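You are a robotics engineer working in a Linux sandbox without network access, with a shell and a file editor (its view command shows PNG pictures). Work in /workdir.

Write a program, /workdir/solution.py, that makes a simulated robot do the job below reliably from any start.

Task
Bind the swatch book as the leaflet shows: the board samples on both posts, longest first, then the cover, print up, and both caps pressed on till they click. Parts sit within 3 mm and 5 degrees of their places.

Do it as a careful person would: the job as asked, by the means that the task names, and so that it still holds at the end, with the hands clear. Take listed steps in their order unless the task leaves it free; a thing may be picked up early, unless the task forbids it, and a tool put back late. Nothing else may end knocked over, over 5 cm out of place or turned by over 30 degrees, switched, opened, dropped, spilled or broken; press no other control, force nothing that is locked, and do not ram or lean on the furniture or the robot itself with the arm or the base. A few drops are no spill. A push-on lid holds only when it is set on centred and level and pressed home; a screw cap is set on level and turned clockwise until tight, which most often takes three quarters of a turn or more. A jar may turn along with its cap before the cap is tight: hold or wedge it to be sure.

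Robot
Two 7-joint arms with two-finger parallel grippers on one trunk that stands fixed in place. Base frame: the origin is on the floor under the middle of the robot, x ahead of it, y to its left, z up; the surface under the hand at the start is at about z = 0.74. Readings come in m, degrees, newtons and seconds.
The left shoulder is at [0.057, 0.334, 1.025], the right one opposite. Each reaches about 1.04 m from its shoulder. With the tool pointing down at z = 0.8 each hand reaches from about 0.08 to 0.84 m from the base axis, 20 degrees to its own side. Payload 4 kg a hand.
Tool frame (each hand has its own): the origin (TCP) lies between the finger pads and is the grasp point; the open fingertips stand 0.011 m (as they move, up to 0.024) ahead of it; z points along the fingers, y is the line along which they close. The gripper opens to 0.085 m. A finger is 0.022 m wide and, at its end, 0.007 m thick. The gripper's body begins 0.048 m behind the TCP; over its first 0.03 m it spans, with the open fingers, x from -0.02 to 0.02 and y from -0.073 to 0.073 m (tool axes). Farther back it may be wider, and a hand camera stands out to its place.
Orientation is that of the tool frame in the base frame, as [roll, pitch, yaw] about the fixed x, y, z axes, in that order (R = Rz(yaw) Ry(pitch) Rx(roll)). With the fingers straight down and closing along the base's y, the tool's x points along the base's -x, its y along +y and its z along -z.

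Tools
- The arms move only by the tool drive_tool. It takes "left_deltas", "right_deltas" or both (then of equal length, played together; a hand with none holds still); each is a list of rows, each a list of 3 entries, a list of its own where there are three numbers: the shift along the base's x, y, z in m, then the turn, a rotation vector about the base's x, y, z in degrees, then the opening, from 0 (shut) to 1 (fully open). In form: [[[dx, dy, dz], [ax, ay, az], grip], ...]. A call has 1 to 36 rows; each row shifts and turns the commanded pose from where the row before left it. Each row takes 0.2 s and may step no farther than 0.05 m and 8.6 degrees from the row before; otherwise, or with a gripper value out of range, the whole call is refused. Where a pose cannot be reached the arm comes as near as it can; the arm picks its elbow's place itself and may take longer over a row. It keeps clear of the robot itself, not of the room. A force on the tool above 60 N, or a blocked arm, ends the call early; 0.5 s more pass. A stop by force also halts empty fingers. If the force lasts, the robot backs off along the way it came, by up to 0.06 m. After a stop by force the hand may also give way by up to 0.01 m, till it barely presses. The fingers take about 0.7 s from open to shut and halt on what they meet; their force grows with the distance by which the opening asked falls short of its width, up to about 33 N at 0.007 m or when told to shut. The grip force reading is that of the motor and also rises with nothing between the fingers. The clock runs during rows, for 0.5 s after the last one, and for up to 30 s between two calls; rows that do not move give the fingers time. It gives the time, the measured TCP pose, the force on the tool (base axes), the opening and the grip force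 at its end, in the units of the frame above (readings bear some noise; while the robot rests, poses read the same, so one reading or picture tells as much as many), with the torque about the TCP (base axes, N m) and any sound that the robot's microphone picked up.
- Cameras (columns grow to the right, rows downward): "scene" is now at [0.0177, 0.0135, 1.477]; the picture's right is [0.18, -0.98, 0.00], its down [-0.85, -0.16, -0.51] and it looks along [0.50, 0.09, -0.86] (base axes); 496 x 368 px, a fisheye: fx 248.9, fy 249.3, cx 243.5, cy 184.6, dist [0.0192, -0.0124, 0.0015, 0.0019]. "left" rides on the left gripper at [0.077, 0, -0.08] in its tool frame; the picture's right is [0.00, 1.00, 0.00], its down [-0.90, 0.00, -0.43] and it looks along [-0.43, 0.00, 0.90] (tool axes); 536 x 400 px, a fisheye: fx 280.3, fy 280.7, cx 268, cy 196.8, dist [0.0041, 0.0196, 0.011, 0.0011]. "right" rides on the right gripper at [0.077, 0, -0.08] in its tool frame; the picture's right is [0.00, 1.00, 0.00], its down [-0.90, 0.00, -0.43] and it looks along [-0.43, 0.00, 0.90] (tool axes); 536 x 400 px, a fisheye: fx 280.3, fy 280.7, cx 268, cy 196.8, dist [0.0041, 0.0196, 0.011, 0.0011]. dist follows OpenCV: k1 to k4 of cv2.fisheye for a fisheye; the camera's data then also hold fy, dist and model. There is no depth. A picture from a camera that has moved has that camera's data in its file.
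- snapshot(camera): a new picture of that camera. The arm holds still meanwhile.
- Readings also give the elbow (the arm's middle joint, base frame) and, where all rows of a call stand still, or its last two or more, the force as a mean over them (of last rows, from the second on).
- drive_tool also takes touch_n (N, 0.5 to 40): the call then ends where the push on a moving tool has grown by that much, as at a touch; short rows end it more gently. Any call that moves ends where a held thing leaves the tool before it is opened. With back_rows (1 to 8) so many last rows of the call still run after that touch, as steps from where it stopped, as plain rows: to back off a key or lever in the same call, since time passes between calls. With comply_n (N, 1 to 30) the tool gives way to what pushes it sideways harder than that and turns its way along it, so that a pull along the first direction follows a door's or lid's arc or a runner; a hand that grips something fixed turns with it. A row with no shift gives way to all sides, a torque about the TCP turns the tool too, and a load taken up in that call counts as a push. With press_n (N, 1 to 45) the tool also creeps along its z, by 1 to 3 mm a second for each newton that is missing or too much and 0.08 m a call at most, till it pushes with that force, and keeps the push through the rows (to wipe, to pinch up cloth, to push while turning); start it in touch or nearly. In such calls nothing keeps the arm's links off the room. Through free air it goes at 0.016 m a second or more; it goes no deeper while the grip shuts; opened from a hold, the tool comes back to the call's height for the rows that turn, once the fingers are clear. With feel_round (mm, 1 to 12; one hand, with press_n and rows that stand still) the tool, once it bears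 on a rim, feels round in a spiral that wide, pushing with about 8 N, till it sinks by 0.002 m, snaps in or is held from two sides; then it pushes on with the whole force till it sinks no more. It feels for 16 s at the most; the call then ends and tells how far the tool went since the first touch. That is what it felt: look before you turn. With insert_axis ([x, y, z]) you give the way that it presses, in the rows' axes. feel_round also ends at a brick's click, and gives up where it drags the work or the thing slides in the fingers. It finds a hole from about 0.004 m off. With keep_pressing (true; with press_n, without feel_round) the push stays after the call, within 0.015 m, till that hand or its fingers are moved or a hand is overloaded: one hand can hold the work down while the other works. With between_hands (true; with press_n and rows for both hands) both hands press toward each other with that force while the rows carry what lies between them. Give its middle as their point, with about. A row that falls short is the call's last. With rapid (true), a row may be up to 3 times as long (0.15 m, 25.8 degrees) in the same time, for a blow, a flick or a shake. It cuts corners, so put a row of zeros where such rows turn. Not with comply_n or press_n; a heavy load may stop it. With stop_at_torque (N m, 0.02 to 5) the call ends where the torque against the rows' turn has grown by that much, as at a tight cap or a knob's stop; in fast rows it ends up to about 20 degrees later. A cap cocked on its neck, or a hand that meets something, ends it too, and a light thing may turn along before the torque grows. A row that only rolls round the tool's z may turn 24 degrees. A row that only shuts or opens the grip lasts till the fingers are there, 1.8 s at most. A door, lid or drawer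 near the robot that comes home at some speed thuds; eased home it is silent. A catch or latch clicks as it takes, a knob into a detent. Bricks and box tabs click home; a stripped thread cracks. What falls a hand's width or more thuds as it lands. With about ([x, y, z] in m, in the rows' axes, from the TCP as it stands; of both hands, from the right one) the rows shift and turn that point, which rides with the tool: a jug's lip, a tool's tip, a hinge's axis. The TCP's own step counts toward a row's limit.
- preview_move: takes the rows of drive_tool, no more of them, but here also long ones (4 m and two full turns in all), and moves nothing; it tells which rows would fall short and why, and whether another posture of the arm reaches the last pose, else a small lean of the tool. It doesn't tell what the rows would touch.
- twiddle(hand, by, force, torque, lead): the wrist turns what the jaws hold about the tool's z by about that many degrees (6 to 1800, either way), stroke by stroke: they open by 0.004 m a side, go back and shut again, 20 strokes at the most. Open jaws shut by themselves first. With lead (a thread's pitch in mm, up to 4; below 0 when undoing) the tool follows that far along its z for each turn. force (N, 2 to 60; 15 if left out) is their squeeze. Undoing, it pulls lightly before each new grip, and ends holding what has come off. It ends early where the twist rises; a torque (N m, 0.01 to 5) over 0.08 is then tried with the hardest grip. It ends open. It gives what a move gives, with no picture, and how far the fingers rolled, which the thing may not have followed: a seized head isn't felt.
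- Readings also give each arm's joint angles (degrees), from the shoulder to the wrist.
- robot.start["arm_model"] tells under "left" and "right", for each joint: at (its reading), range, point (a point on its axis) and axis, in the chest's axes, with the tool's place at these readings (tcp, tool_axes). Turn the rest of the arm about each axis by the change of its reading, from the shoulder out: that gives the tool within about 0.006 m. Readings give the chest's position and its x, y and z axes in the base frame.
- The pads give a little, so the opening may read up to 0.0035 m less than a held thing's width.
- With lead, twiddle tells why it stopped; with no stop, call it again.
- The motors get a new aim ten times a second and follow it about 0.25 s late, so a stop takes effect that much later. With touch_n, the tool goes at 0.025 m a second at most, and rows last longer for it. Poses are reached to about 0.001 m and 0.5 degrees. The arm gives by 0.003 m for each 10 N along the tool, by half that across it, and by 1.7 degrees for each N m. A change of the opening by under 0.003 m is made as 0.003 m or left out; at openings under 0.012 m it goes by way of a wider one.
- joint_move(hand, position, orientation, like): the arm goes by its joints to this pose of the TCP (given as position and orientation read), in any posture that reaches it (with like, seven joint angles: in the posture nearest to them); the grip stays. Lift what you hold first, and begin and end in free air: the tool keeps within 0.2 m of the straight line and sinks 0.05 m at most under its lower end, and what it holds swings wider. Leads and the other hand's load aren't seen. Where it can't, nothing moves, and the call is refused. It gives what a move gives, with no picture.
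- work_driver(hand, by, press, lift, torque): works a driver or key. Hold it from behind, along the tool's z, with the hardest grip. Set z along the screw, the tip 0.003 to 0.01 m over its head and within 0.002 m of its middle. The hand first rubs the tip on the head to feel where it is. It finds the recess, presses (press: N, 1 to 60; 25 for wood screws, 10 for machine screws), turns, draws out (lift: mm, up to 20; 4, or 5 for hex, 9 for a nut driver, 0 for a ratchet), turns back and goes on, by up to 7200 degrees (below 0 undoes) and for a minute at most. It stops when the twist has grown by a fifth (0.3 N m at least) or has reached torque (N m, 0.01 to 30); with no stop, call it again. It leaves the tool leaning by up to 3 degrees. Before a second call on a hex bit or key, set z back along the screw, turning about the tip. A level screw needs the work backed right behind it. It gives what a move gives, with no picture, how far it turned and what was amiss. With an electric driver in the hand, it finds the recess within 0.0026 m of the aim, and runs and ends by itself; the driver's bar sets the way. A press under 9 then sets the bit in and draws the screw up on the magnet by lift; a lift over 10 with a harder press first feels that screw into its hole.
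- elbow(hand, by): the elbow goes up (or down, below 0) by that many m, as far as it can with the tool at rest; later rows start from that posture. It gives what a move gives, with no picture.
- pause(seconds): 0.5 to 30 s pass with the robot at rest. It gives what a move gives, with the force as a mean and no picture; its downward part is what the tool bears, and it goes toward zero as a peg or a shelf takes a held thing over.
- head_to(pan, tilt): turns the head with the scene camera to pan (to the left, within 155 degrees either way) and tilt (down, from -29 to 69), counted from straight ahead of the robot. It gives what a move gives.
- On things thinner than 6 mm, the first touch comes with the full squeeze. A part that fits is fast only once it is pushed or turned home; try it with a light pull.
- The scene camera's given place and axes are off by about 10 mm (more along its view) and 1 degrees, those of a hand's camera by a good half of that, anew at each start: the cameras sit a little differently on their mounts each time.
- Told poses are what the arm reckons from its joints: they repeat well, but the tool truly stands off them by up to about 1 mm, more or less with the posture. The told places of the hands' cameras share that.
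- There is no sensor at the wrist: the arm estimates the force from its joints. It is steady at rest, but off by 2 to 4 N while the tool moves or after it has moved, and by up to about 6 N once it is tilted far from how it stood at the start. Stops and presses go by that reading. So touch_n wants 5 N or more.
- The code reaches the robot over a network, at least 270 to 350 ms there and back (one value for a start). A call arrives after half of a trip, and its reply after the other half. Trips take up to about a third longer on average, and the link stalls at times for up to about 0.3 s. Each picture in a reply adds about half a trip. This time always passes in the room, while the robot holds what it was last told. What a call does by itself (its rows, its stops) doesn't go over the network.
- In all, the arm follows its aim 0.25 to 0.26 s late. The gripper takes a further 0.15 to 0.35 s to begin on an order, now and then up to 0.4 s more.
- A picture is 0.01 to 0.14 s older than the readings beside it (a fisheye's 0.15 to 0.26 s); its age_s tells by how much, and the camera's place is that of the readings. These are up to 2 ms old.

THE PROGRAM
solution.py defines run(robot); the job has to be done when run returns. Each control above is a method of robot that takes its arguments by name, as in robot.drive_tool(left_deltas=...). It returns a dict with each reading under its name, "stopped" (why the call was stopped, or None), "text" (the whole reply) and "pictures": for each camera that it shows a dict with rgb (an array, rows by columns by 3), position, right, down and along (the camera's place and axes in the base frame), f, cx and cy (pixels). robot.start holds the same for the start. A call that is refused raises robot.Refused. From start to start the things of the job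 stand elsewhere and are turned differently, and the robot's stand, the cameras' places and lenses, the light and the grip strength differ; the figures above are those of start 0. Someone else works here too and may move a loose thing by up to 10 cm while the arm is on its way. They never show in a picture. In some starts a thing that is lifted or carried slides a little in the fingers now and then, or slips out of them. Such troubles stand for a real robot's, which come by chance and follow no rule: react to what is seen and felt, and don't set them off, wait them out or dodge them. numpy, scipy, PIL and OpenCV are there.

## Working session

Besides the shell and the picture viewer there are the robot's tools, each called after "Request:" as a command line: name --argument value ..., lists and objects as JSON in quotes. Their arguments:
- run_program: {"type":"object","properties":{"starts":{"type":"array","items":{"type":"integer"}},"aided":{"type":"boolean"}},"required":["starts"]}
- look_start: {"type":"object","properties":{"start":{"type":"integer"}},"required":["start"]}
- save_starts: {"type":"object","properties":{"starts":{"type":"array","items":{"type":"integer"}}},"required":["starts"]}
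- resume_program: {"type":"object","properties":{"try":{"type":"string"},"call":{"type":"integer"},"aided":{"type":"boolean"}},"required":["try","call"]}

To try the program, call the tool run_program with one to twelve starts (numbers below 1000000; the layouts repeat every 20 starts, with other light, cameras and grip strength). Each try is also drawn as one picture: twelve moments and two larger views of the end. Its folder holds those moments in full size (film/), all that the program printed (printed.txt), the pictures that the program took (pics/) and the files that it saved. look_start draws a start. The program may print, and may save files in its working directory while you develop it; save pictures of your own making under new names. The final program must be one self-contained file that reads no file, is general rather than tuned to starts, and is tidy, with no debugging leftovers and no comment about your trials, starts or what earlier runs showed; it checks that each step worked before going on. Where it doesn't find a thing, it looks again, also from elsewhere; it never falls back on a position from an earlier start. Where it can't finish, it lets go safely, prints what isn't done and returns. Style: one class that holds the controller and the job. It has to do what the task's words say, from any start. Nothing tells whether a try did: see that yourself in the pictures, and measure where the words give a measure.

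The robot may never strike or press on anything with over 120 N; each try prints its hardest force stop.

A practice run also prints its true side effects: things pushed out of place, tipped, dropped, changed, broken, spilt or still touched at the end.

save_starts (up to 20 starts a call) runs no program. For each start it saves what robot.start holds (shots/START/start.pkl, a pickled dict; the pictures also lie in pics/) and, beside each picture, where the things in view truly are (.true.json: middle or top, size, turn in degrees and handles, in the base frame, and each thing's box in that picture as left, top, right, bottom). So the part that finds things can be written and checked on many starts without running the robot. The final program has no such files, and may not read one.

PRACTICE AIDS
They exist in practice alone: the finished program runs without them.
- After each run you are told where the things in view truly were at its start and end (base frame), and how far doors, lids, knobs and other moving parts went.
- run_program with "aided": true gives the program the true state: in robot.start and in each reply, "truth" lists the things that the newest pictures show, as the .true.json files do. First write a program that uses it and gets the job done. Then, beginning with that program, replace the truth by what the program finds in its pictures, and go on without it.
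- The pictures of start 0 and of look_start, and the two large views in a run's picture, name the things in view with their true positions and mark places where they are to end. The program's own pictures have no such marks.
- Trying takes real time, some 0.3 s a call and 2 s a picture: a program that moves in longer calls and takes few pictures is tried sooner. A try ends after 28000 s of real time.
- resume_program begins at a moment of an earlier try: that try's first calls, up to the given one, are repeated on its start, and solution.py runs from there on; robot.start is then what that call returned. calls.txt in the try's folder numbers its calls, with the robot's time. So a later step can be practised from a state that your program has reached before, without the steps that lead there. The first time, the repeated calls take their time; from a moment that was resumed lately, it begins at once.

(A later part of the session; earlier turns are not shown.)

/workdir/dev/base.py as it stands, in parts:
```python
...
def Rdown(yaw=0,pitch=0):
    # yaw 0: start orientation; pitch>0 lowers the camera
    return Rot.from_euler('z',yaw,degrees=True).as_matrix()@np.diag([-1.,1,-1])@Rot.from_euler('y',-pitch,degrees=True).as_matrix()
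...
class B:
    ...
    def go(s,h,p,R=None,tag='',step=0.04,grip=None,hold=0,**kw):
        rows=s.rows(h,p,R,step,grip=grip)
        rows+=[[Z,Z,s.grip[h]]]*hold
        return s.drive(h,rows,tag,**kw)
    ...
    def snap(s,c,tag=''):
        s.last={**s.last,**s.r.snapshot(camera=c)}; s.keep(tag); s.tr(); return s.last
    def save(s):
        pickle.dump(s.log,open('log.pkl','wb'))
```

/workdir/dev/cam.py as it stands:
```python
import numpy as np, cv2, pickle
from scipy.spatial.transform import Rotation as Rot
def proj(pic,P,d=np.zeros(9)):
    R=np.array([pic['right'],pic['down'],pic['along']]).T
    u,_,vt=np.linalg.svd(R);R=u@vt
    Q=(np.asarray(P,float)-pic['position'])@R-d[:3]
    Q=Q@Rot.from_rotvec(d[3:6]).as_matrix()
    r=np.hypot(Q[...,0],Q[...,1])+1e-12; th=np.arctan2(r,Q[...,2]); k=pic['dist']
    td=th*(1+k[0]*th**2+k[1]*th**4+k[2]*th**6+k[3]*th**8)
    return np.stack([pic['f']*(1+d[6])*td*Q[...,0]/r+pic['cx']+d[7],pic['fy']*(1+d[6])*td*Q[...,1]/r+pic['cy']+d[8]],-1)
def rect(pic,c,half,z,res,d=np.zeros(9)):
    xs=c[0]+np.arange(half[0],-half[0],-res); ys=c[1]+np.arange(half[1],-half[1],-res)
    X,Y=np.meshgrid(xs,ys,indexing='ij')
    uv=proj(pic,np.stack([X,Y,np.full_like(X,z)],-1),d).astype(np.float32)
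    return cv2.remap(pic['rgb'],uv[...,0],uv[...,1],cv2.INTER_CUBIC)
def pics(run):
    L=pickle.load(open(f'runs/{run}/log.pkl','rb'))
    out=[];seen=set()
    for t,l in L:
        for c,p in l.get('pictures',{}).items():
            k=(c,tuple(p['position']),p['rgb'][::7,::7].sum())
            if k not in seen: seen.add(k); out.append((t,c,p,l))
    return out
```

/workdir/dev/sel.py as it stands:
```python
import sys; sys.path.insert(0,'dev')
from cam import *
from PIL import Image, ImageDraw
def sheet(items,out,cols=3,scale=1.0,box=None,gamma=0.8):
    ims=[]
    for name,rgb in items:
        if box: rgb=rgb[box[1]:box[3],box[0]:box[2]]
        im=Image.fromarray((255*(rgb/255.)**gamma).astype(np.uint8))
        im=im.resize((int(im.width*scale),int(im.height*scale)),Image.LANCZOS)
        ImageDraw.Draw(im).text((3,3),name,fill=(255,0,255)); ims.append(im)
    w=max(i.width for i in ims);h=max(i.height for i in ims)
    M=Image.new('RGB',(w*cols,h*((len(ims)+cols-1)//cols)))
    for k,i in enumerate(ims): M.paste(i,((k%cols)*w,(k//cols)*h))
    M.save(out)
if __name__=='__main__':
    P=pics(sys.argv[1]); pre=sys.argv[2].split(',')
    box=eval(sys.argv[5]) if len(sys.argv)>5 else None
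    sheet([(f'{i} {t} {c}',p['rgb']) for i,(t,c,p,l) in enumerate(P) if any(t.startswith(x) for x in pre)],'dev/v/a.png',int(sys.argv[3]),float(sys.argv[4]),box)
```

View /workdir/dev/v/a.png

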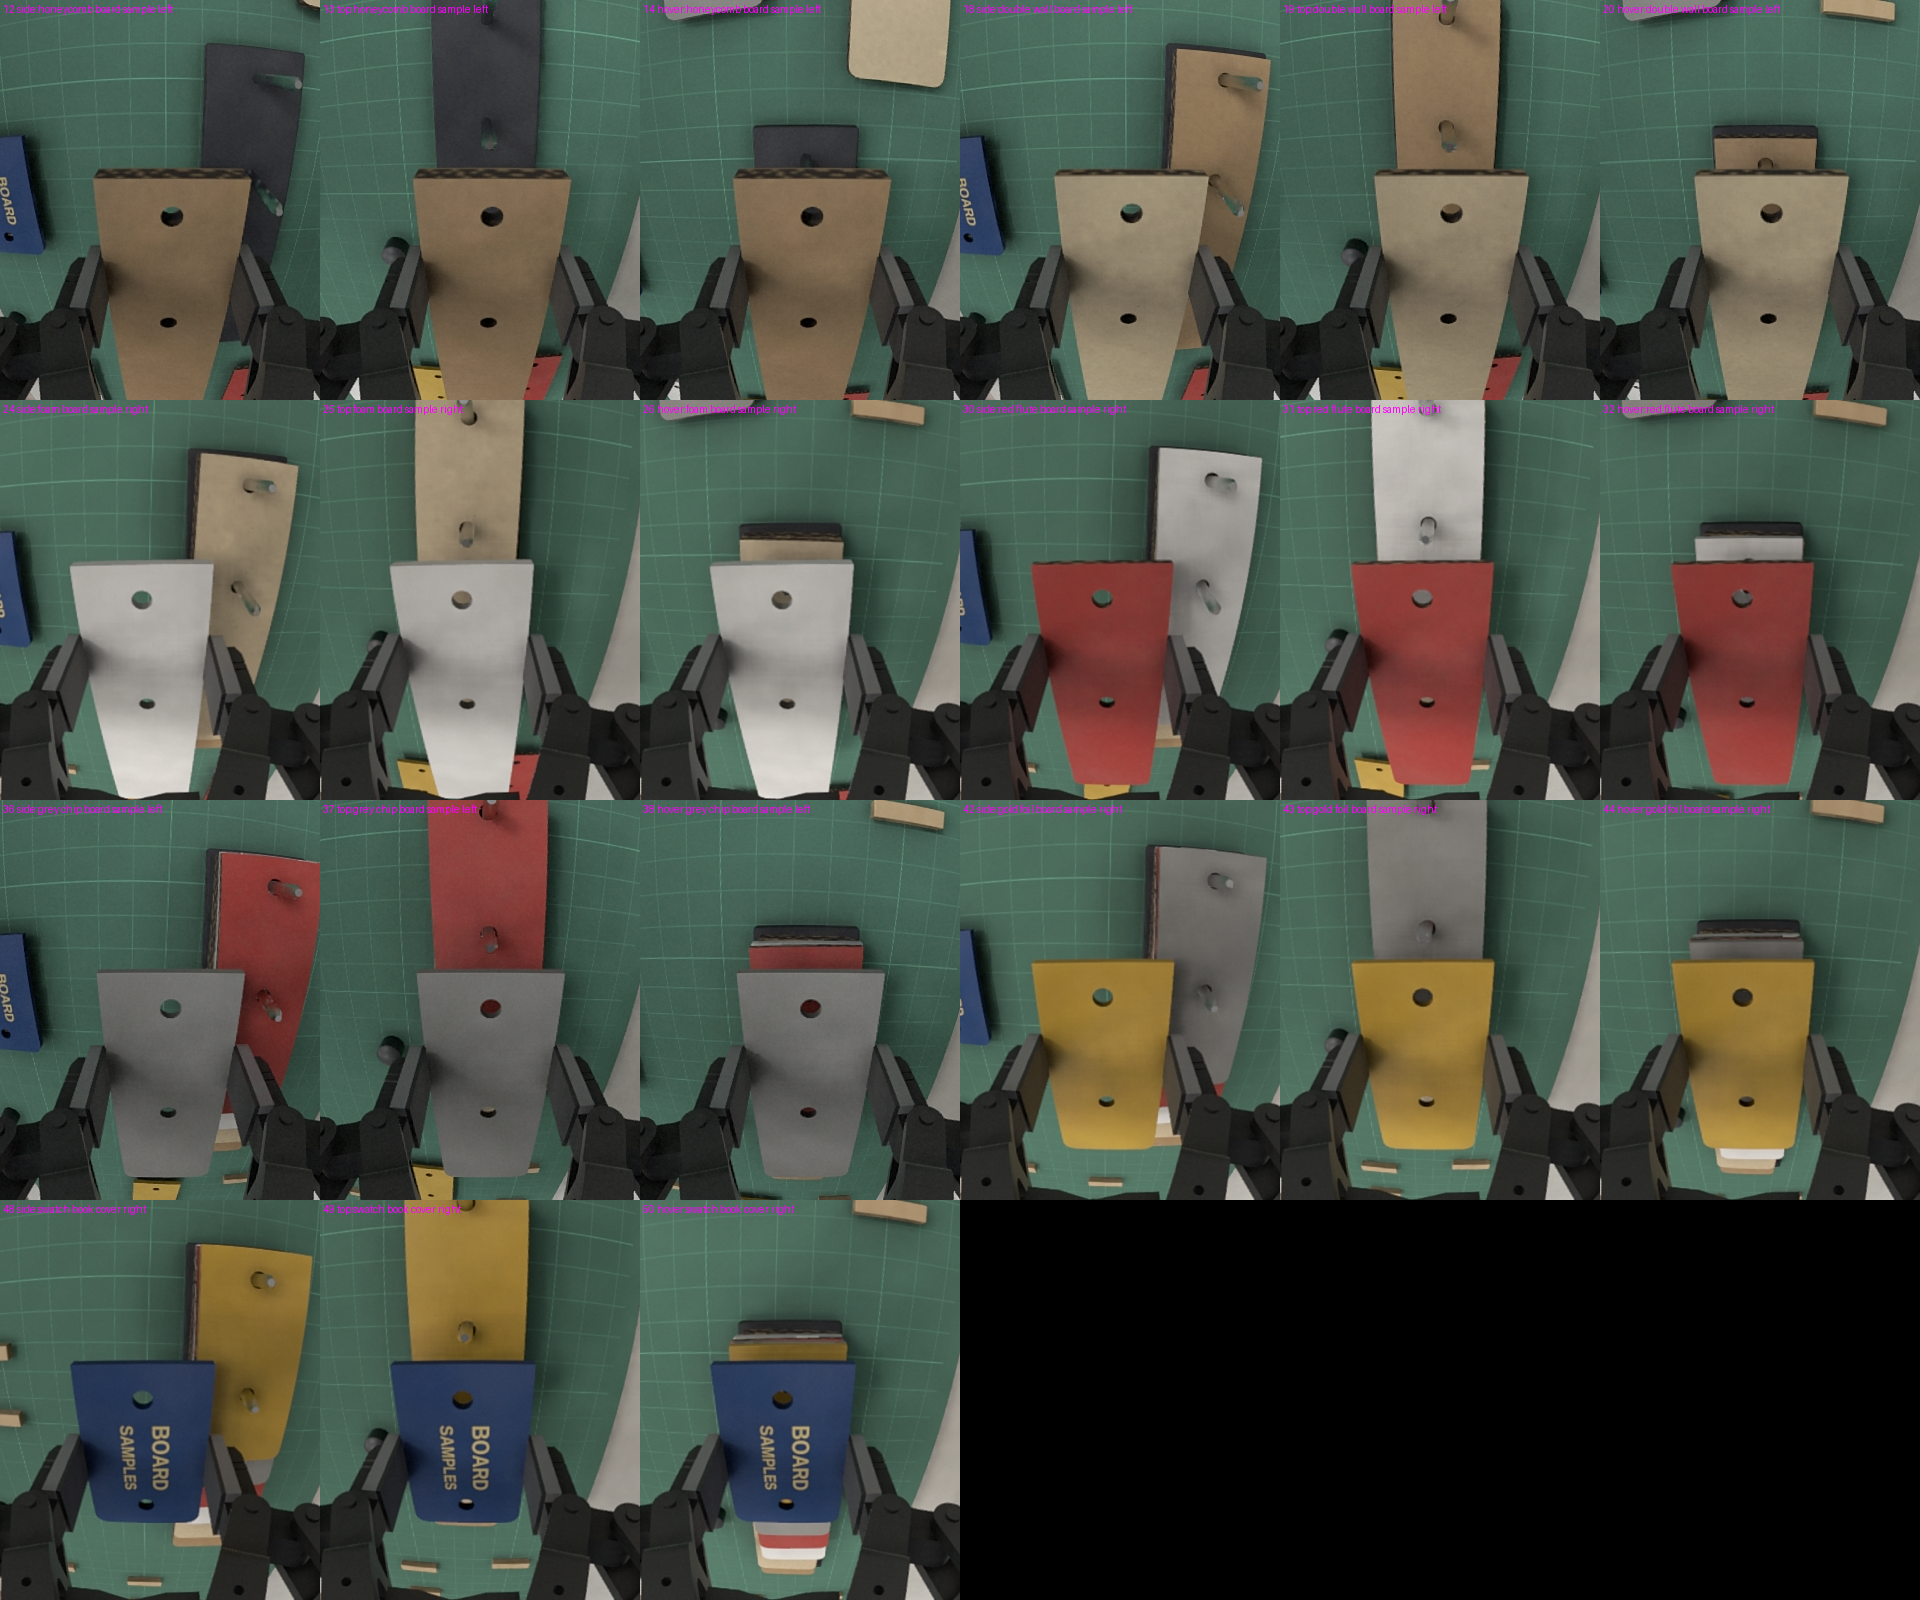

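```bash
cd /workdir; cat > dev/ba.py <<'E'
import sys; sys.path.insert(0,'dev')
from cam import *
from scipy.optimize import least_squares
PL={'honeycomb':(.232,.010),'double':(.208,.007),'foam':(.184,.005),'red':(.160,.004),'grey':(.136,.004),'gold':(.112,.004),'cover':(.084,.005)}
def samples(L,T,HS=0.028,END=0.042,HR=0.0037):
    P=[];N=[];K=[]
    for x in np.arange(-END+.003,L-END-.009,.004):
        for s in(1,-1): P.append([x,s*.026,T]);N.append([0,s,0]);K.append(0)
    for y in np.arange(-.022,.0221,.004): P.append([-END,y,T]);N.append([-1,0,0]);K.append(1)
    for y in np.arange(-.016,.0161,.004): P.append([L-END,y,T]);N.append([1,0,0]);K.append(2)
    for k,c in enumerate((-HS,HS)):
        for a in np.arange(16)*np.pi/8:
            P.append([c+HR*np.cos(a),HR*np.sin(a),T]);N.append([-np.cos(a),-np.sin(a),0]);K.append(3+k)
    return np.array(P),np.array(N),np.array(K)
def world(q,P): return P@Rot.from_euler('z',q[3]).as_matrix().T+q[:3]
def measure(pic,cal,q,P,N,K,T,w):
    R=Rot.from_euler('z',q[3]).as_matrix(); W=world(q,P); Nw=N@R.T; Tw=np.cross([0,0,1],Nw)
    uv=proj(pic,W,cal); t=proj(pic,W+Tw*1e-4,cal)-uv; t/=np.linalg.norm(t,axis=1)[:,None]
    n=t[:,::-1]*[1,-1]; n*=np.sign(((proj(pic,W+Nw*1e-4,cal)-uv)*n).sum(1))[:,None]
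    side=((proj(pic,W-[0,0,T],cal)-uv)*n).sum(1)
    ok=(uv[:,0]>8)&(uv[:,0]<527)&(uv[:,1]>8)&(uv[:,1]<(235 if w else 235))&((side<0.6)|(K>=3))
    ok&=np.linalg.norm(W-pic['position'],axis=1)<0.36
    s=np.arange(-w-1,w+1.01,.25)
    g=uv[:,None,None]+s[None,:,None,None]*n[:,None,None]+np.array([-.7,0,.7])[None,None,:,None]*t[:,None,None]
    g=g.astype(np.float32).reshape(len(uv),-1,2)
    pr=cv2.remap(pic['rgb'].astype(np.float32),g[...,0],g[...,1],cv2.INTER_CUBIC).reshape(len(uv),len(s),3,3).mean(2)
    d=np.linalg.norm(pr[:,6:]-pr[:,:-6],axis=2); sc=s[3:-3]
    i=d[:,1:-1].argmax(1)+1; r=np.arange(len(uv)); a,b,c=d[r,i-1],d[r,i],d[r,i+1]
    ok&=(b>12)&(b>=a)&(b>=c)
    off=sc[i]+.25*np.clip((a-c)/(2*(a-2*b+c)-1e-9),-1,1)
    return ok,uv+off[:,None]*n,n
def ba(views,Q,free,perview=0,verbose=True):
    names=list(Q); cal=np.zeros(9); Q={k:v.copy() for k,v in Q.items()}; S={k:samples(*PL[k]) for k in names}
    dv=np.zeros((len(views),9)); bias=np.zeros(5)
    for w in (14,10,6,3,2,2):
        obs=[]
        for vi,(pic,present) in enumerate(views):
            for k in present:
                P,N,K=S[k]; ok,m,n=measure(pic,cal+dv[vi],Q[k],P,N,K,PL[k][1],w)
                if w>5: ok&=K<3
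                if ok.sum()>8: obs.append((vi,k,P[ok],m[ok],n[ok],K[ok],N[ok]))
        def unpack(x):
            c=np.zeros(9); c[:free]=x[:free]; q={k:x[9+4*i:13+4*i] for i,k in enumerate(names)}
            o=9+4*len(names); d=np.zeros((len(views),9))
            if perview: d[:,:6]=x[o+5:].reshape(-1,6)
            return c,q,d,x[o:o+5]
        def res(x,full=False):
            c,q,d,bi=unpack(x)
            r=[((proj(views[vi][0],world(q[k],P+N*np.array([0,bi[1],bi[2],bi[3],bi[3]])[K][:,None]+np.outer(K==3,[-bi[4],0,0])+np.outer(K==4,[bi[4],0,0])),c+d[vi])-m)*n).sum(1)+bi[0] for vi,k,P,m,n,K,N in obs]
            if full: return r
            pri=[x[:3]/.02,x[3:6]/.1,x[6:9]/[.1,20,20],bi/[1,.003,.003,.003,.003]]
            if perview: pri.append((d[:,:6]/([perview]*3+[perview*3]*3)).ravel()*0.3)
            return np.concatenate(r+pri)
        x=np.concatenate([cal]+[Q[k] for k in names]+[bias]+([dv[:,:6].ravel()] if perview else []))
        o=least_squares(res,x,loss='soft_l1' if w>5 else 'cauchy',f_scale=max(.3,w/6),x_scale='jac',max_nfev=8)
        cal,Q,dv,bias=unpack(o.x)
    r=res(o.x,True)
    if verbose:
        print('cal mm',np.round(cal[:3]*1e3,2),'deg',np.round(np.degrees(cal[3:6]),3),'lens',np.round(cal[6:],4),'mad',np.round(1.48*np.median(abs(np.concatenate(r))),3),'bias px',round(bias[0],2),np.round(bias[1:]*1e3,2))
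        if verbose>1:
            for k in names: print('  ',k,np.round(Q[k][:3]*1e3,2),np.round(np.degrees(Q[k][3]),2))
            if perview: print(np.round(np.c_[dv[:,:3]*1e3,np.degrees(dv[:,3:6])],2))
    return cal,Q
def truthQ(l):
    Q={}
    for t in l['truth']:
        for k in PL:
            if k in t['name'] :
                a=np.radians(t['yaw']); c=np.array(t['centre']); c[2]=t['foot_top_z'][0]
                Q[k]=np.r_[c-(PL[k][0]/2-.042)*np.array([np.cos(a),np.sin(a),0]),a]
    return Q
if __name__=='__main__':
    P=pics('005_start0'); Q=truthQ(P[0][3])
    for k in Q: print(k,np.round(Q[k]*1e3,1))
    for h in('right','left'):
        V=[(p,list(PL)) for t,c,p,l in P if c==h and t in('cal','start')]
        print(h,len(V))
        ba(V,Q,6,verbose=1); ba(V,Q,9,verbose=1); ba(V,Q,6,0.0004,verbose=1);ba(V,Q,9,0.0004,verbose=2)
    P=pics('003_start0')
    V=[(p,list(PL)) for t,c,p,l in P[4:16]]
    ba(V,Q,6,0.0004,verbose=1);ba(V,Q,9,0.0004,verbose=2)
E
time python3 dev/ba.py
```

```text
honeycomb [  394.4   324.    756.  -1535.9]
double [  599.2   312.    756.  -1605.7]
foam [  396.1  -200.    756.  -1553.3]
red [  597.7  -212.    756.  -1588.2]
grey [  495.6   276.    756.  -1518.4]
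gold [  497.7  -236.    756.  -1623.2]
cover [  387.     30.    756.  -1570.8]
right 5
cal mm [-1.26  1.64  1.81] deg [ 0.072  0.846 -0.655] lens [0. 0. 0.] mad 0.368 bias px 0.1 [-1.13 -1.07  0.    0.  ]
cal mm [6.86 4.51 1.42] deg [-1.667  0.895  0.078] lens [8.4000e-03 5.9329e+00 9.1048e+00] mad 0.252 bias px 0.04 [-0.33 -0.61  0.18 -0.26]
cal mm [4.32 1.24 3.48] deg [ 0.136 -0.122 -0.244] lens [0. 0. 0.] mad 0.174 bias px 0.28 [ 0.17  0.21 -0.14  0.08]
cal mm [3.46 1.46 4.13] deg [ 0.027 -0.122 -0.205] lens [-0.0013 -0.8346  0.4879] mad 0.186 bias px 0.27 [-0.2  -0.23  0.   -0.  ]
   honeycomb [-15471256.23  32267950.89  37892110.48] -1740008.62
   double [ 65750437.29 -29257461.26 -13409714.65] 2328497.44
   foam [ 394.14 -201.84  753.32] -88.83
   red [ 598.44 -209.46  751.29] -90.83
   grey [25935921.66 29711382.98 43565855.82] -1151557.06
   gold [ 495.95 -238.11  752.4 ] -92.97
   cover [384.2   29.15 753.87] -89.85
[[-0.08  0.18 -0.32 -0.03 -0.04  0.  ]
 [ 0.22 -0.48 -0.63  0.04 -0.01 -0.03]
 [-0.19  0.23  0.37 -0.01 -0.01 -0.06]
 [-0.15 -1.14  2.06  0.12 -0.    0.13]
 [ 0.22  1.29 -0.65 -0.12  0.06 -0.03]]
left 5
cal mm [-4.45 -1.79  7.14] deg [-0.041 -0.02   0.062] lens [0. 0. 0.] mad 0.255 bias px -0.02 [0.23 0.2  0.   0.  ]
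cal mm [-4.52 -2.01  4.81] deg [-0.44  -0.607  0.408] lens [ 0.0137 -3.0164  1.7058] mad 0.302 bias px -0.16 [-0.17 -0.3   0.    0.  ]
cal mm [-3.47 -0.51  1.24] deg [-0.101 -0.158  0.046] lens [0. 0. 0.] mad 0.151 bias px 0.1 [-0.03 -0.02 -0.08  0.04]
cal mm [-3.19 -0.57  2.47] deg [-0.122 -0.195  0.135] lens [ 0.0012 -0.1167  0.0026] mad 0.159 bias px 0.09 [-0.08 -0.08 -0.07  0.01]
   honeycomb [394.82 324.78 759.04] -88.14
   double [599.23 312.36 759.03] -92.09
   foam [ 396.13 -200.01  756.  ] -89.0
   red [ 597.66 -212.01  756.  ] -91.0
   grey [495.81 276.72 759.26] -87.16
   gold [ 497.73 -236.02  756.  ] -93.0
   cover [386.64  30.95 758.49] -90.06
[[ 0.33  0.09 -0.21 -0.    0.02  0.05]
 [ 0.22 -0.14 -0.12 -0.    0.04  0.04]
 [-1.31 -0.12 -0.08  0.09  0.15 -0.04]
 [-1.59  0.21 -0.1  -0.   -0.01 -0.04]
 [-0.81  0.32 -0.31  0.06 -0.03  0.01]]
cal mm [1.21 0.53 0.64] deg [-0.18   0.227  0.115] lens [0. 0. 0.] mad 0.397 bias px 0.18 [ 0.59 -0.71  0.01  0.16]
cal mm [1.08 0.45 0.54] deg [-0.155  0.2    0.104] lens [ 0.0026 -1.092  -0.6093] mad 0.501 bias px 0.1 [ 0.52 -0.61  0.03  0.08]
   honeycomb [384.82 324.5  758.58] -89.19
   double [598.37 312.57 754.31] -92.38
   foam [ 395.61 -199.46  756.52] -88.92
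   red [ 597.24 -211.49  755.56] -90.94
   grey [495.28 273.18 755.48] -87.39
   gold [ 494.88 -218.33  751.83] -87.51
   cover [385.04  31.02 756.49] -88.01
[[-0.71  0.23  0.89 -0.06 -0.19  0.05]
 [ 0.24  0.29  1.3  -0.08 -0.28  0.07]
 [ 0.05  0.4   0.49 -0.09 -0.05  0.09]
 [ 0.55  0.41  0.51 -0.09  0.1   0.04]
 [ 0.34  0.73 -0.1  -0.08  0.07  0.18]
 [ 0.54  0.34  0.49 -0.08  0.1   0.03]
 [-7.94  0.58  1.29 -0.14  0.38 -0.06]
 [ 1.32  0.73 -0.16 -0.06  0.02 -0.07]
 [ 0.68  0.39  0.03 -0.1   0.11  0.03]
 [ 0.04  0.39  0.98 -0.09  0.03  0.03]
 [ 0.92  0.48  0.15 -0.12  0.16  0.04]
 [ 0.92  0.45  0.14 -0.11  0.16  0.02]]
real	0m17.458s
user	0m27.165s
sys	0m0.158s
```

```bash
cd /workdir; cat > dev/col.py <<'E'
import sys,json; sys.path.insert(0,'dev')
from cam import *
from collections import defaultdict
D=defaultdict(list);mats=[]
for i in range(20):
    s=pickle.load(open(f'shots/{i}/start.pkl','rb'))
    for c in('left','right','scene'):
        p=s['pictures'][c]; im=p['rgb'].astype(float)
        T=json.load(open(f'shots/{i}/pics/000_{c}.true.json'))['things']
        g=(im[...,1]>1.25*im[...,0])&(im[...,1]>1.05*im[...,2])&(im[...,1]>40)
        mat=np.median(im[g],0); mats.append(mat)
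        if c=='scene': continue
        bd=[t for t in T if 'work board' in t['name']][0]
        T=T+[dict(name='table',centre=np.array(bd['centre'])+[0,dy,0],foot_top_z=[0,.74]) for dy in(-.43,.43)]
        for t in T:
            if 'foot_top_z' not in t or any(x in t['name'] for x in('leaflet','work','cap')): continue
            z=.756 if 'back' in t['name'] else t['foot_top_z'][1]
            P=np.array([[t['centre'][0]+dx,t['centre'][1]+dy,z] for dx in np.linspace(-.015,.015,5) for dy in np.linspace(-.03,.03,7)])
            uv=proj(p,P)
            if uv.min()<3 or uv[:,0].max()>530 or uv[:,1].max()>240: continue
            v=np.median(im[uv[:,1].astype(int),uv[:,0].astype(int)],0)
            D[t['name']].append((v,mat))
np.set_printoptions(precision=3,suppress=True,linewidth=150)
mats=np.array(mats); print('mat',mats.min(0),np.median(mats,0),mats.max(0),(mats[:,0]/mats[:,1]).min(),(mats[:,0]/mats[:,1]).max(),(mats[:,2]/mats[:,1]).min(),(mats[:,2]/mats[:,1]).max())
def feat(v):
    l=np.log(v+10); return np.c_[l.mean(1),l[:,0]-l[:,1],l[:,2]-l[:,1]]
for k,v in D.items():
    v=np.array(v); r=feat(v[:,0])-feat(v[:,1]); a=feat(v[:,0])
    print(k[:18].ljust(18),len(v),np.median(v[:,0],0),'rel',r.mean(0),r.std(0),abs(r-r.mean(0)).max(0),'abs sd',a.std(0))
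E
python3 dev/col.py; python3 dev/sel.py 005_start0 cal,pre:,after:g,after:s 5 0.7
```

```text
mat [43. 67. 56.] [58. 90. 76.] [ 79. 127. 110.] 0.5853658536585366 0.6790123456790124 0.7671232876712328 0.9036144578313253
honeycomb board sa 20 [139.5 113.5  79.5] rel [ 0.322  0.597 -0.144] [0.067 0.014 0.013] [0.128 0.025 0.031] abs sd [0.145 0.023 0.027]
double wall board  32 [166.  149.5 117.5] rel [ 0.567  0.496 -0.058] [0.067 0.009 0.011] [0.152 0.025 0.023] abs sd [0.126 0.025 0.031]
grey chip board sa 29 [118. 119. 112.] rel [0.387 0.399 0.128] [0.066 0.009 0.007] [0.151 0.022 0.017] abs sd [0.137 0.024 0.028]
swatch book cover  29 [ 43.  62. 102.] rel [-0.132  0.106  0.596] [0.039 0.025 0.032] [0.092 0.073 0.121] abs sd [0.134 0.035 0.047]
swatch book back   39 [41. 43. 48.] rel [-0.441  0.366  0.226] [0.04  0.013 0.011] [0.127 0.038 0.029] abs sd [0.131 0.027 0.026]
table              42 [170.  172.  167.5] rel [0.739 0.407 0.121] [0.064 0.008 0.007] [0.172 0.017 0.018] abs sd [0.113 0.024 0.025]
foam board sample  16 [208.5 206.  201. ] rel [0.874 0.401 0.14 ] [0.047 0.007 0.007] [0.11  0.019 0.013] abs sd [0.104 0.021 0.022]
red flute board sa 24 [144.5  51.5  46.5] rel [-0.065  1.323  0.078] [0.051 0.02  0.013] [0.14  0.043 0.032] abs sd [0.13  0.034 0.031]
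gold foil board sa 22 [175.5 139.5  51.5] rel [ 0.301  0.621 -0.727] [0.03  0.008 0.029] [0.056 0.014 0.074] abs sd [0.099 0.023 0.039]
```

View /workdir/dev/v/a.png

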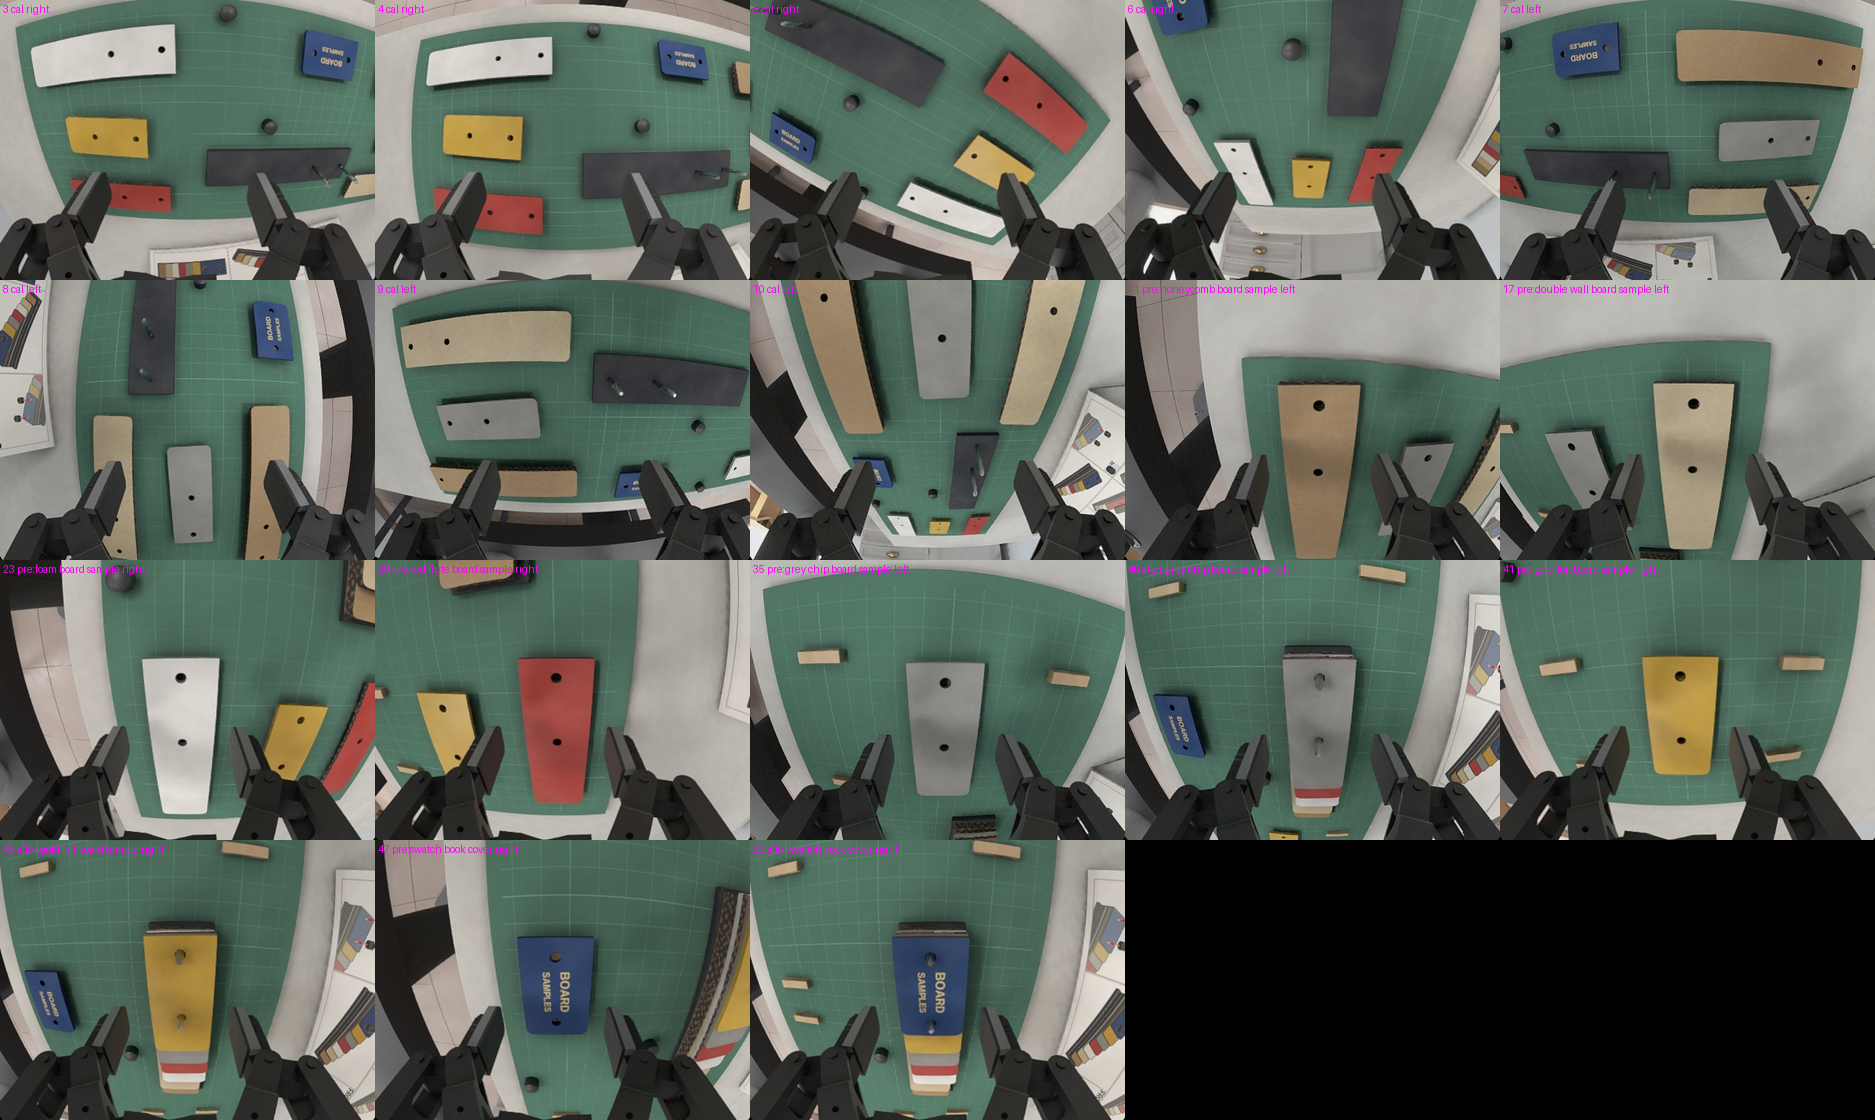

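```bash
cd /workdir; cat > dev/t.py <<'E'
import sys; sys.path.insert(0,'dev')
from cam import *
np.set_printoptions(precision=3,suppress=True,linewidth=150)
P=pics('005_start0')
for h in('left','right'):
    o=[]
    for t,c,p,l in P:
        if c!=h: continue
        R=Rot.from_euler('xyz',l[h+'_orientation'],degrees=True).as_matrix(); C=np.array([p['right'],p['down'],p['along']]).T
        o.append(np.r_[R.T@(p['position']-l[h+'_position'])*1e3,Rot.from_matrix(R.T@C).as_euler('xyz',degrees=True)])
    o=np.array(o); print(h,o.mean(0),o.std(0))
print({(c,p['f'],p['cx'],p['cy'],tuple(p['dist'])) for i in range(20) for c,p in pickle.load(open(f'shots/{i}/start.pkl','rb'))['pictures'].items()})
E
python3 dev/t.py
cat > dev/e4.py <<'E'
def run(robot):
    b=B(robot)
    try:
        caps=sorted(b.caps,key=lambda c:-c['tilt']); print(caps)
        g=np.array(caps[0]['centre']); h='right'
        b.go('left',[0.42,0.5,1.04])
        for yaw,pitch,d,off in((0,0,0.07,0),(0,0,0.06,0.06),(-90,0,0.06,0),(-90,-20,0.06,0),(-135,0,0.05,0)):
            R=Rdown(yaw,pitch); p=g+[0,0,d]-R[:,0]*off
            b.go(h,p,R,'cap',grip=0.5); b.snap(h,'cap')
        R=Rdown(-90); p=np.array([0.42,g[1]-0.2,0.86])
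        for gr in (1,0.75,0.4,0):
            b.go(h,p,R,'f',grip=gr,hold=3); b.snap(h,'fing')
        b.snap('scene','scene')
    finally:
        b.save()
E
cat dev/base.py dev/e4.py > solution.py
```

```text
left [ 76.284   0.002 -79.286 -25.452  -0.008  90.095] [0.406 0.369 0.217 0.106 0.052 0.063]
right [ 76.827  -0.448 -78.855 -25.449   0.033  90.082] [0.366 0.246 0.525 0.079 0.065 0.05 ]
{('scene', 248.9, 243.5, 184.6, (np.float64(0.0192), np.float64(-0.0124), np.float64(0.0015), np.float64(0.0019))), ('left', 280.3, 268.0, 196.8, (np.float64(0.0041), np.float64(0.0196), np.float64(0.011), np.float64(0.0011))), ('right', 280.3, 268.0, 196.8, (np.float64(0.0041), np.float64(0.0196), np.float64(0.011), np.float64(0.0011)))}
```

Request:
run_program --starts '[6,10,11]' --aided true

```text
start 6: the program ran to its end; ended at 27 s after 20 calls; force stops 0; side effects: none; picture: runs/006_start6/film.png
truly, at the start (base frame, m): honeycomb board sample middle [0.347, 0.35, 0.761], turned -88.0 degrees; double wall board sample middle [0.547, 0.35, 0.759], turned -92.0 degrees; foam board sample middle [0.347, -0.15, 0.758], turned -89.0 degrees; red flute board sample middle [0.547, -0.15, 0.758], turned -91.0 degrees; grey chip board sample middle [0.447, 0.35, 0.758], turned -87.0 degrees; gold foil board sample middle [0.447, -0.15, 0.758], turned -93.0 degrees; swatch book cover middle [0.337, 0.13, 0.758], turned -90.0 degrees; post cap middle [0.409, 0.146, 0.755], turned 8.0 degrees; post cap middle [0.256, 0.201, 0.747], turned -46.0 degrees; swatch work board middle [0.447, 0.1, 0.748], turned -90.0 degrees; swatch book back middle [0.497, 0.1, 0.777], turned -90.0 degrees; yellow t-shirt middle [0.502, 0.809, 0.77], its own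 corners (two of the hem, then the upper outer ends) [[0.471, 0.796, 0.751], [0.496, 0.792, 0.741], [0.561, 0.724, 0.741], [0.478, 0.909, 0.742]], the middle of its top edge [0.547, 0.826, 0.742], 22% lying open
truly, at the end (base frame, m): honeycomb board sample middle [0.347, 0.35, 0.761], turned -88.0 degrees; double wall board sample middle [0.547, 0.35, 0.759], turned -92.0 degrees; foam board sample middle [0.347, -0.15, 0.758], turned -89.0 degrees; red flute board sample middle [0.547, -0.15, 0.758], turned -91.0 degrees; grey chip board sample middle [0.447, 0.35, 0.758], turned -87.0 degrees; gold foil board sample middle [0.447, -0.15, 0.758], turned -93.0 degrees; swatch book cover middle [0.337, 0.13, 0.758], turned -90.0 degrees; post cap middle [0.409, 0.146, 0.755], turned 8.0 degrees; post cap middle [0.256, 0.201, 0.747], turned -46.0 degrees; swatch work board middle [0.447, 0.1, 0.748], turned -90.0 degrees; swatch book back middle [0.497, 0.1, 0.777], turned -90.0 degrees; swatch book leaflet middle [0.761, 0.152, 0.873], turned -85.0 degrees; yellow t-shirt middle [0.502, 0.809, 0.77], its own corners (two of the hem, then the upper outer ends) [[0.471, 0.796, 0.751], [0.496, 0.792, 0.741], [0.561, 0.724, 0.741], [0.478, 0.909, 0.742]], the middle of its top edge [0.547, 0.826, 0.742], 22% lying open
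[{'name': 'post cap', 'centre': [0.256, 0.201, 0.747], 'size': [0.018, 0.018, 0.015], 'yaw': -46.0, 'tilt': 180, 'foot_top_z': [0.74, 0.755]}, {'name': 'post cap', 'centre': [0.409, 0.146, 0.755], 'size': [0.018, 0.018, 0.015], 'yaw': 8.0, 'tilt': 0, 'foot_top_z': [0.748, 0.763]}]
1  1.5 [0.4194, 0.4993, 1.04] [180.0, 0.3, 180.0] F [2.5, 0.5, -0.4] gap 0.0852 0.1 J [12, 16, 49, 94, -12, 76, -141] []
2 cap 4.3 [0.2561, 0.2013, 0.8165] [179.8, 0.0, 179.9] F [-1.6, -0.5, -0.1] gap 0.0432 0.0 J [68, 48, -3, 78, 2, 54, 108] []
4 cap 6.0 [0.3152, 0.2007, 0.8069] [179.9, -0.2, 179.9] F [-0.7, -0.8, 0.0] gap 0.0432 0.1 J [63, 51, -2, 72, 2, 56, 115] []
6 cap 9.8 [0.2559, 0.2008, 0.8072] [-179.8, -0.1, 89.7] F [-0.2, 0.2, -0.4] gap 0.0432 0.0 J [81, 49, 21, 79, -20, 55, 35] []
8 cap 11.6 [0.2561, 0.2009, 0.8068] [-180.0, -20.0, 90.0] F [-1.3, 0.1, -0.8] gap 0.0432 0.1 J [69, 40, 6, 101, -32, 23, 53] []
10 cap 14.3 [0.2554, 0.2009, 0.7976] [179.8, 0.1, 44.8] F [-1.4, -0.5, -0.3] gap 0.0432 0.1 J [87, 52, 33, 80, -31, 57, -3] []
12 f 17.8 [0.4195, 0.0002, 0.8602] [179.7, -0.1, 90.0] F [0.9, -0.4, -0.4] gap 0.0852 0.2 J [58, 36, 24, 95, -18, 52, 63] []
14 f 20.5 [0.4194, 0.0007, 0.8601] [179.7, -0.1, 90.0] F [0.8, -0.8, -0.5] gap 0.0644 0.1 J [58, 36, 24, 94, -18, 52, 63] []
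16 f 23.2 [0.4194, 0.0007, 0.8601] [179.7, -0.1, 90.0] F [0.8, -0.8, -0.4] gap 0.0344 0.0 J [58, 36, 24, 94, -18, 52, 63] []
18 f 25.9 [0.4194, 0.0007, 0.8601] [179.7, -0.1, 90.0] F [0.9, -0.9, -0.4] gap 0.0 18.8 J [58, 36, 24, 94, -18, 52, 63] []

start 10: the program ran to its end; ended at 29 s after 20 calls; force stops 0; side effects: none; picture: runs/006_start10/film.png
truly, at the start (base frame, m): honeycomb board sample middle [0.397, 0.25, 0.761], turned -88.0 degrees; double wall board sample middle [0.597, 0.25, 0.759], turned -92.0 degrees; foam board sample middle [0.397, -0.25, 0.758], turned -89.0 degrees; red flute board sample middle [0.597, -0.25, 0.758], turned -91.0 degrees; grey chip board sample middle [0.497, 0.25, 0.758], turned -87.0 degrees; gold foil board sample middle [0.497, -0.25, 0.758], turned -93.0 degrees; swatch book cover middle [0.387, 0.03, 0.758], turned -90.0 degrees; post cap middle [0.454, 0.005, 0.755], turned -2.0 degrees; post cap middle [0.327, 0.012, 0.751], turned 55.0 degrees; swatch book back middle [0.547, 0.0, 0.777], turned -90.0 degrees; swatch work board middle [0.497, 0.0, 0.748], turned -90.0 degrees; swatch book leaflet middle [0.791, -0.091, 0.873], turned -86.0 degrees
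truly, at the end (base frame, m): honeycomb board sample middle [0.397, 0.25, 0.761], turned -88.0 degrees; double wall board sample middle [0.597, 0.25, 0.759], turned -92.0 degrees; foam board sample middle [0.397, -0.25, 0.758], turned -89.0 degrees; red flute board sample middle [0.597, -0.25, 0.758], turned -91.0 degrees; grey chip board sample middle [0.497, 0.25, 0.758], turned -87.0 degrees; gold foil board sample middle [0.497, -0.25, 0.758], turned -93.0 degrees; swatch book cover middle [0.387, 0.03, 0.758], turned -90.0 degrees; post cap middle [0.454, 0.005, 0.755], turned -2.0 degrees; post cap middle [0.327, 0.012, 0.751], turned 55.0 degrees; swatch work board middle [0.497, 0.0, 0.748], turned -90.0 degrees; swatch book back middle [0.547, 0.0, 0.777], turned -90.0 degrees; yellow t-shirt middle [0.551, 0.709, 0.77], its own corners (two of the hem, then the upper outer ends) [[0.521, 0.697, 0.751], [0.546, 0.692, 0.741], [0.611, 0.624, 0.741], [0.527, 0.81, 0.742]], the middle of its top edge [0.597, 0.727, 0.742], 22% lying open; swatch book leaflet middle [0.791, -0.091, 0.873], turned -86.0 degrees
[{'name': 'post cap', 'centre': [0.327, 0.012, 0.751], 'size': [0.018, 0.018, 0.015], 'yaw': 55.0, 'tilt': 32, 'foot_top_z': [0.738, 0.764]}, {'name': 'post cap', 'centre': [0.454, 0.005, 0.755], 'size': [0.018, 0.018, 0.015], 'yaw': -2.0, 'tilt': 0, 'foot_top_z': [0.748, 0.763]}]
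1  2.9 [0.4206, 0.4988, 1.04] [180.0, 0.1, -179.9] F [0.9, 0.2, -0.4] gap 0.0852 0.0 J [-75, 39, -88, 91, 39, 88, 165] []
2 cap 5.5 [0.327, 0.0116, 0.8204] [-179.7, -0.1, 179.8] F [-0.9, 0.3, 0.2] gap 0.0424 0.2 J [32, 38, -30, 106, 27, 44, 103] []
4 cap 7.3 [0.3866, 0.0119, 0.8105] [180.0, -0.1, 179.9] F [-1.3, -0.3, 0.9] gap 0.0424 0.1 J [27, 43, -30, 98, 28, 46, 109] []
6 cap 11.1 [0.3276, 0.0117, 0.8106] [-179.9, 0.0, 89.9] F [-0.2, 1.1, 1.0] gap 0.0424 0.1 J [48, 35, -5, 107, 5, 38, 34] []
8 cap 13.2 [0.3275, 0.0118, 0.8112] [180.0, -19.9, 90.0] F [-0.1, -0.1, -1.1] gap 0.0424 0.1 J [23, 34, -25, 122, -4, 13, 51] []
10 cap 16.1 [0.3272, 0.0121, 0.8015] [179.9, 0.2, 44.9] F [-0.5, 0.4, -0.6] gap 0.0424 0.1 J [60, 36, 12, 108, -12, 37, 4] []
12 f 19.4 [0.4201, -0.1882, 0.8598] [179.8, -0.1, 89.9] F [-0.5, 1.7, 0.0] gap 0.0852 0.0 J [17, 25, -6, 113, 4, 41, 65] []
14 f 22.0 [0.42, -0.1881, 0.8596] [179.9, -0.1, 89.9] F [-0.8, 1.7, 0.0] gap 0.0644 0.1 J [17, 25, -6, 113, 4, 41, 65] []
16 f 24.6 [0.4199, -0.1881, 0.8596] [179.9, -0.1, 89.9] F [-0.7, 1.7, -0.1] gap 0.0344 0.0 J [17, 25, -6, 113, 4, 41, 65] []
18 f 27.4 [0.42, -0.1881, 0.8596] [179.9, -0.1, 89.9] F [-0.6, 1.7, -0.1] gap 0.0 16.1 J [17, 25, -6, 113, 4, 41, 65] []

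start 11: the program ran to its end; ended at 27 s after 20 calls; force stops 0; side effects: none; picture: runs/006_start11/film.png
truly, at the start (base frame, m): honeycomb board sample middle [0.297, 0.35, 0.761], turned -88.0 degrees; double wall board sample middle [0.497, 0.35, 0.759], turned -92.0 degrees; foam board sample middle [0.297, -0.15, 0.758], turned -89.0 degrees; red flute board sample middle [0.497, -0.15, 0.758], turned -91.0 degrees; grey chip board sample middle [0.397, 0.35, 0.758], turned -87.0 degrees; gold foil board sample middle [0.397, -0.15, 0.758], turned -93.0 degrees; swatch book cover middle [0.287, 0.13, 0.758], turned -90.0 degrees; post cap middle [0.334, 0.021, 0.755], turned 89.0 degrees; post cap middle [0.571, -0.096, 0.749], turned 89.0 degrees; swatch book back middle [0.447, 0.1, 0.777], turned -90.0 degrees; swatch work board middle [0.397, 0.1, 0.748], turned -90.0 degrees; swatch book leaflet middle [0.734, 0.051, 0.873], turned -101.0 degrees
truly, at the end (base frame, m): honeycomb board sample middle [0.297, 0.35, 0.761], turned -88.0 degrees; double wall board sample middle [0.497, 0.35, 0.759], turned -92.0 degrees; foam board sample middle [0.297, -0.15, 0.758], turned -89.0 degrees; red flute board sample middle [0.497, -0.15, 0.758], turned -91.0 degrees; grey chip board sample middle [0.397, 0.35, 0.758], turned -87.0 degrees; gold foil board sample middle [0.397, -0.15, 0.758], turned -93.0 degrees; swatch book cover middle [0.287, 0.13, 0.758], turned -90.0 degrees; post cap middle [0.334, 0.021, 0.755], turned 89.0 degrees; post cap middle [0.571, -0.096, 0.749], turned 89.0 degrees; yellow t-shirt middle [0.451, 0.809, 0.77], its own corners (two of the hem, then the upper outer ends) [[0.421, 0.797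, 0.751], [0.446, 0.792, 0.741], [0.511, 0.724, 0.741], [0.427, 0.91, 0.742]], the middle of its top edge [0.497, 0.827, 0.742], 22% lying open; swatch book back middle [0.447, 0.1, 0.777], turned -90.0 degrees; swatch work board middle [0.397, 0.1, 0.748], turned -90.0 degrees
[{'name': 'post cap', 'centre': [0.571, -0.096, 0.749], 'size': [0.018, 0.018, 0.015], 'yaw': 89.0, 'tilt': 90, 'foot_top_z': [0.739, 0.759]}, {'name': 'post cap', 'centre': [0.334, 0.021, 0.755], 'size': [0.018, 0.018, 0.015], 'yaw': 89.0, 'tilt': 0, 'foot_top_z': [0.748, 0.763]}]
1  2.5 [0.4212, 0.499, 1.04] [180.0, 0.1, -179.9] F [-1.7, -0.4, 1.3] gap 0.0851 0.1 J [101, -43, 84, 94, 42, 91, 161] []
2 cap 4.5 [0.5719, -0.0965, 0.8203] [-179.9, 0.1, -180.0] F [-0.6, -1.2, -1.7] gap 0.0424 0.1 J [12, 49, -23, 78, 21, 56, 141] []
4 cap 6.2 [0.631, -0.0962, 0.8095] [-179.9, -0.3, 180.0] F [-1.7, -1.8, 0.2] gap 0.0424 0.6 J [12, 57, -23, 63, 21, 64, 145] []
6 cap 10.1 [0.5712, -0.0963, 0.8094] [-179.9, -0.2, 89.7] F [0.0, -0.8, -1.6] gap 0.0419 0.0 J [25, 48, 0, 79, -1, 53, 66] []
8 cap 12.1 [0.5708, -0.0955, 0.8098] [179.9, -20.1, 90.2] F [-1.8, -1.9, -0.6] gap 0.0419 0.1 J [5, 47, -15, 88, -13, 41, 84] []
10 cap 14.8 [0.5708, -0.0971, 0.7996] [179.8, -0.2, 44.7] F [-0.4, -0.9, -2.0] gap 0.0419 0.0 J [31, 48, 12, 80, -11, 52, 29] []
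12 f 18.2 [0.419, -0.297, 0.8607] [179.8, -0.2, 89.9] F [-0.9, -1.0, -1.9] gap 0.0848 0.0 J [5, 22, 0, 118, 0, 39, 85] []
14 f 20.9 [0.4205, -0.2964, 0.8608] [179.8, -0.2, 89.9] F [-0.4, -1.5, -3.0] gap 0.064 0.1 J [5, 23, 0, 118, 0, 39, 85] []
16 f 23.4 [0.4205, -0.2964, 0.8607] [179.9, -0.2, 89.9] F [-0.5, -1.5, -3.1] gap 0.0339 0.0 J [5, 23, 0, 118, 0, 39, 85] []
18 f 26.1 [0.4205, -0.2964, 0.8607] [179.9, -0.2, 89.9] F [-0.4, -1.5, -3.0] gap 0.0 35.1 J [5, 23, 0, 118, 0, 39, 85] []
```

```bash
cd /workdir; ls runs
```

```text
002_start0
003_start0
004_start0
005_start0
006_start10
006_start11
006_start6
```

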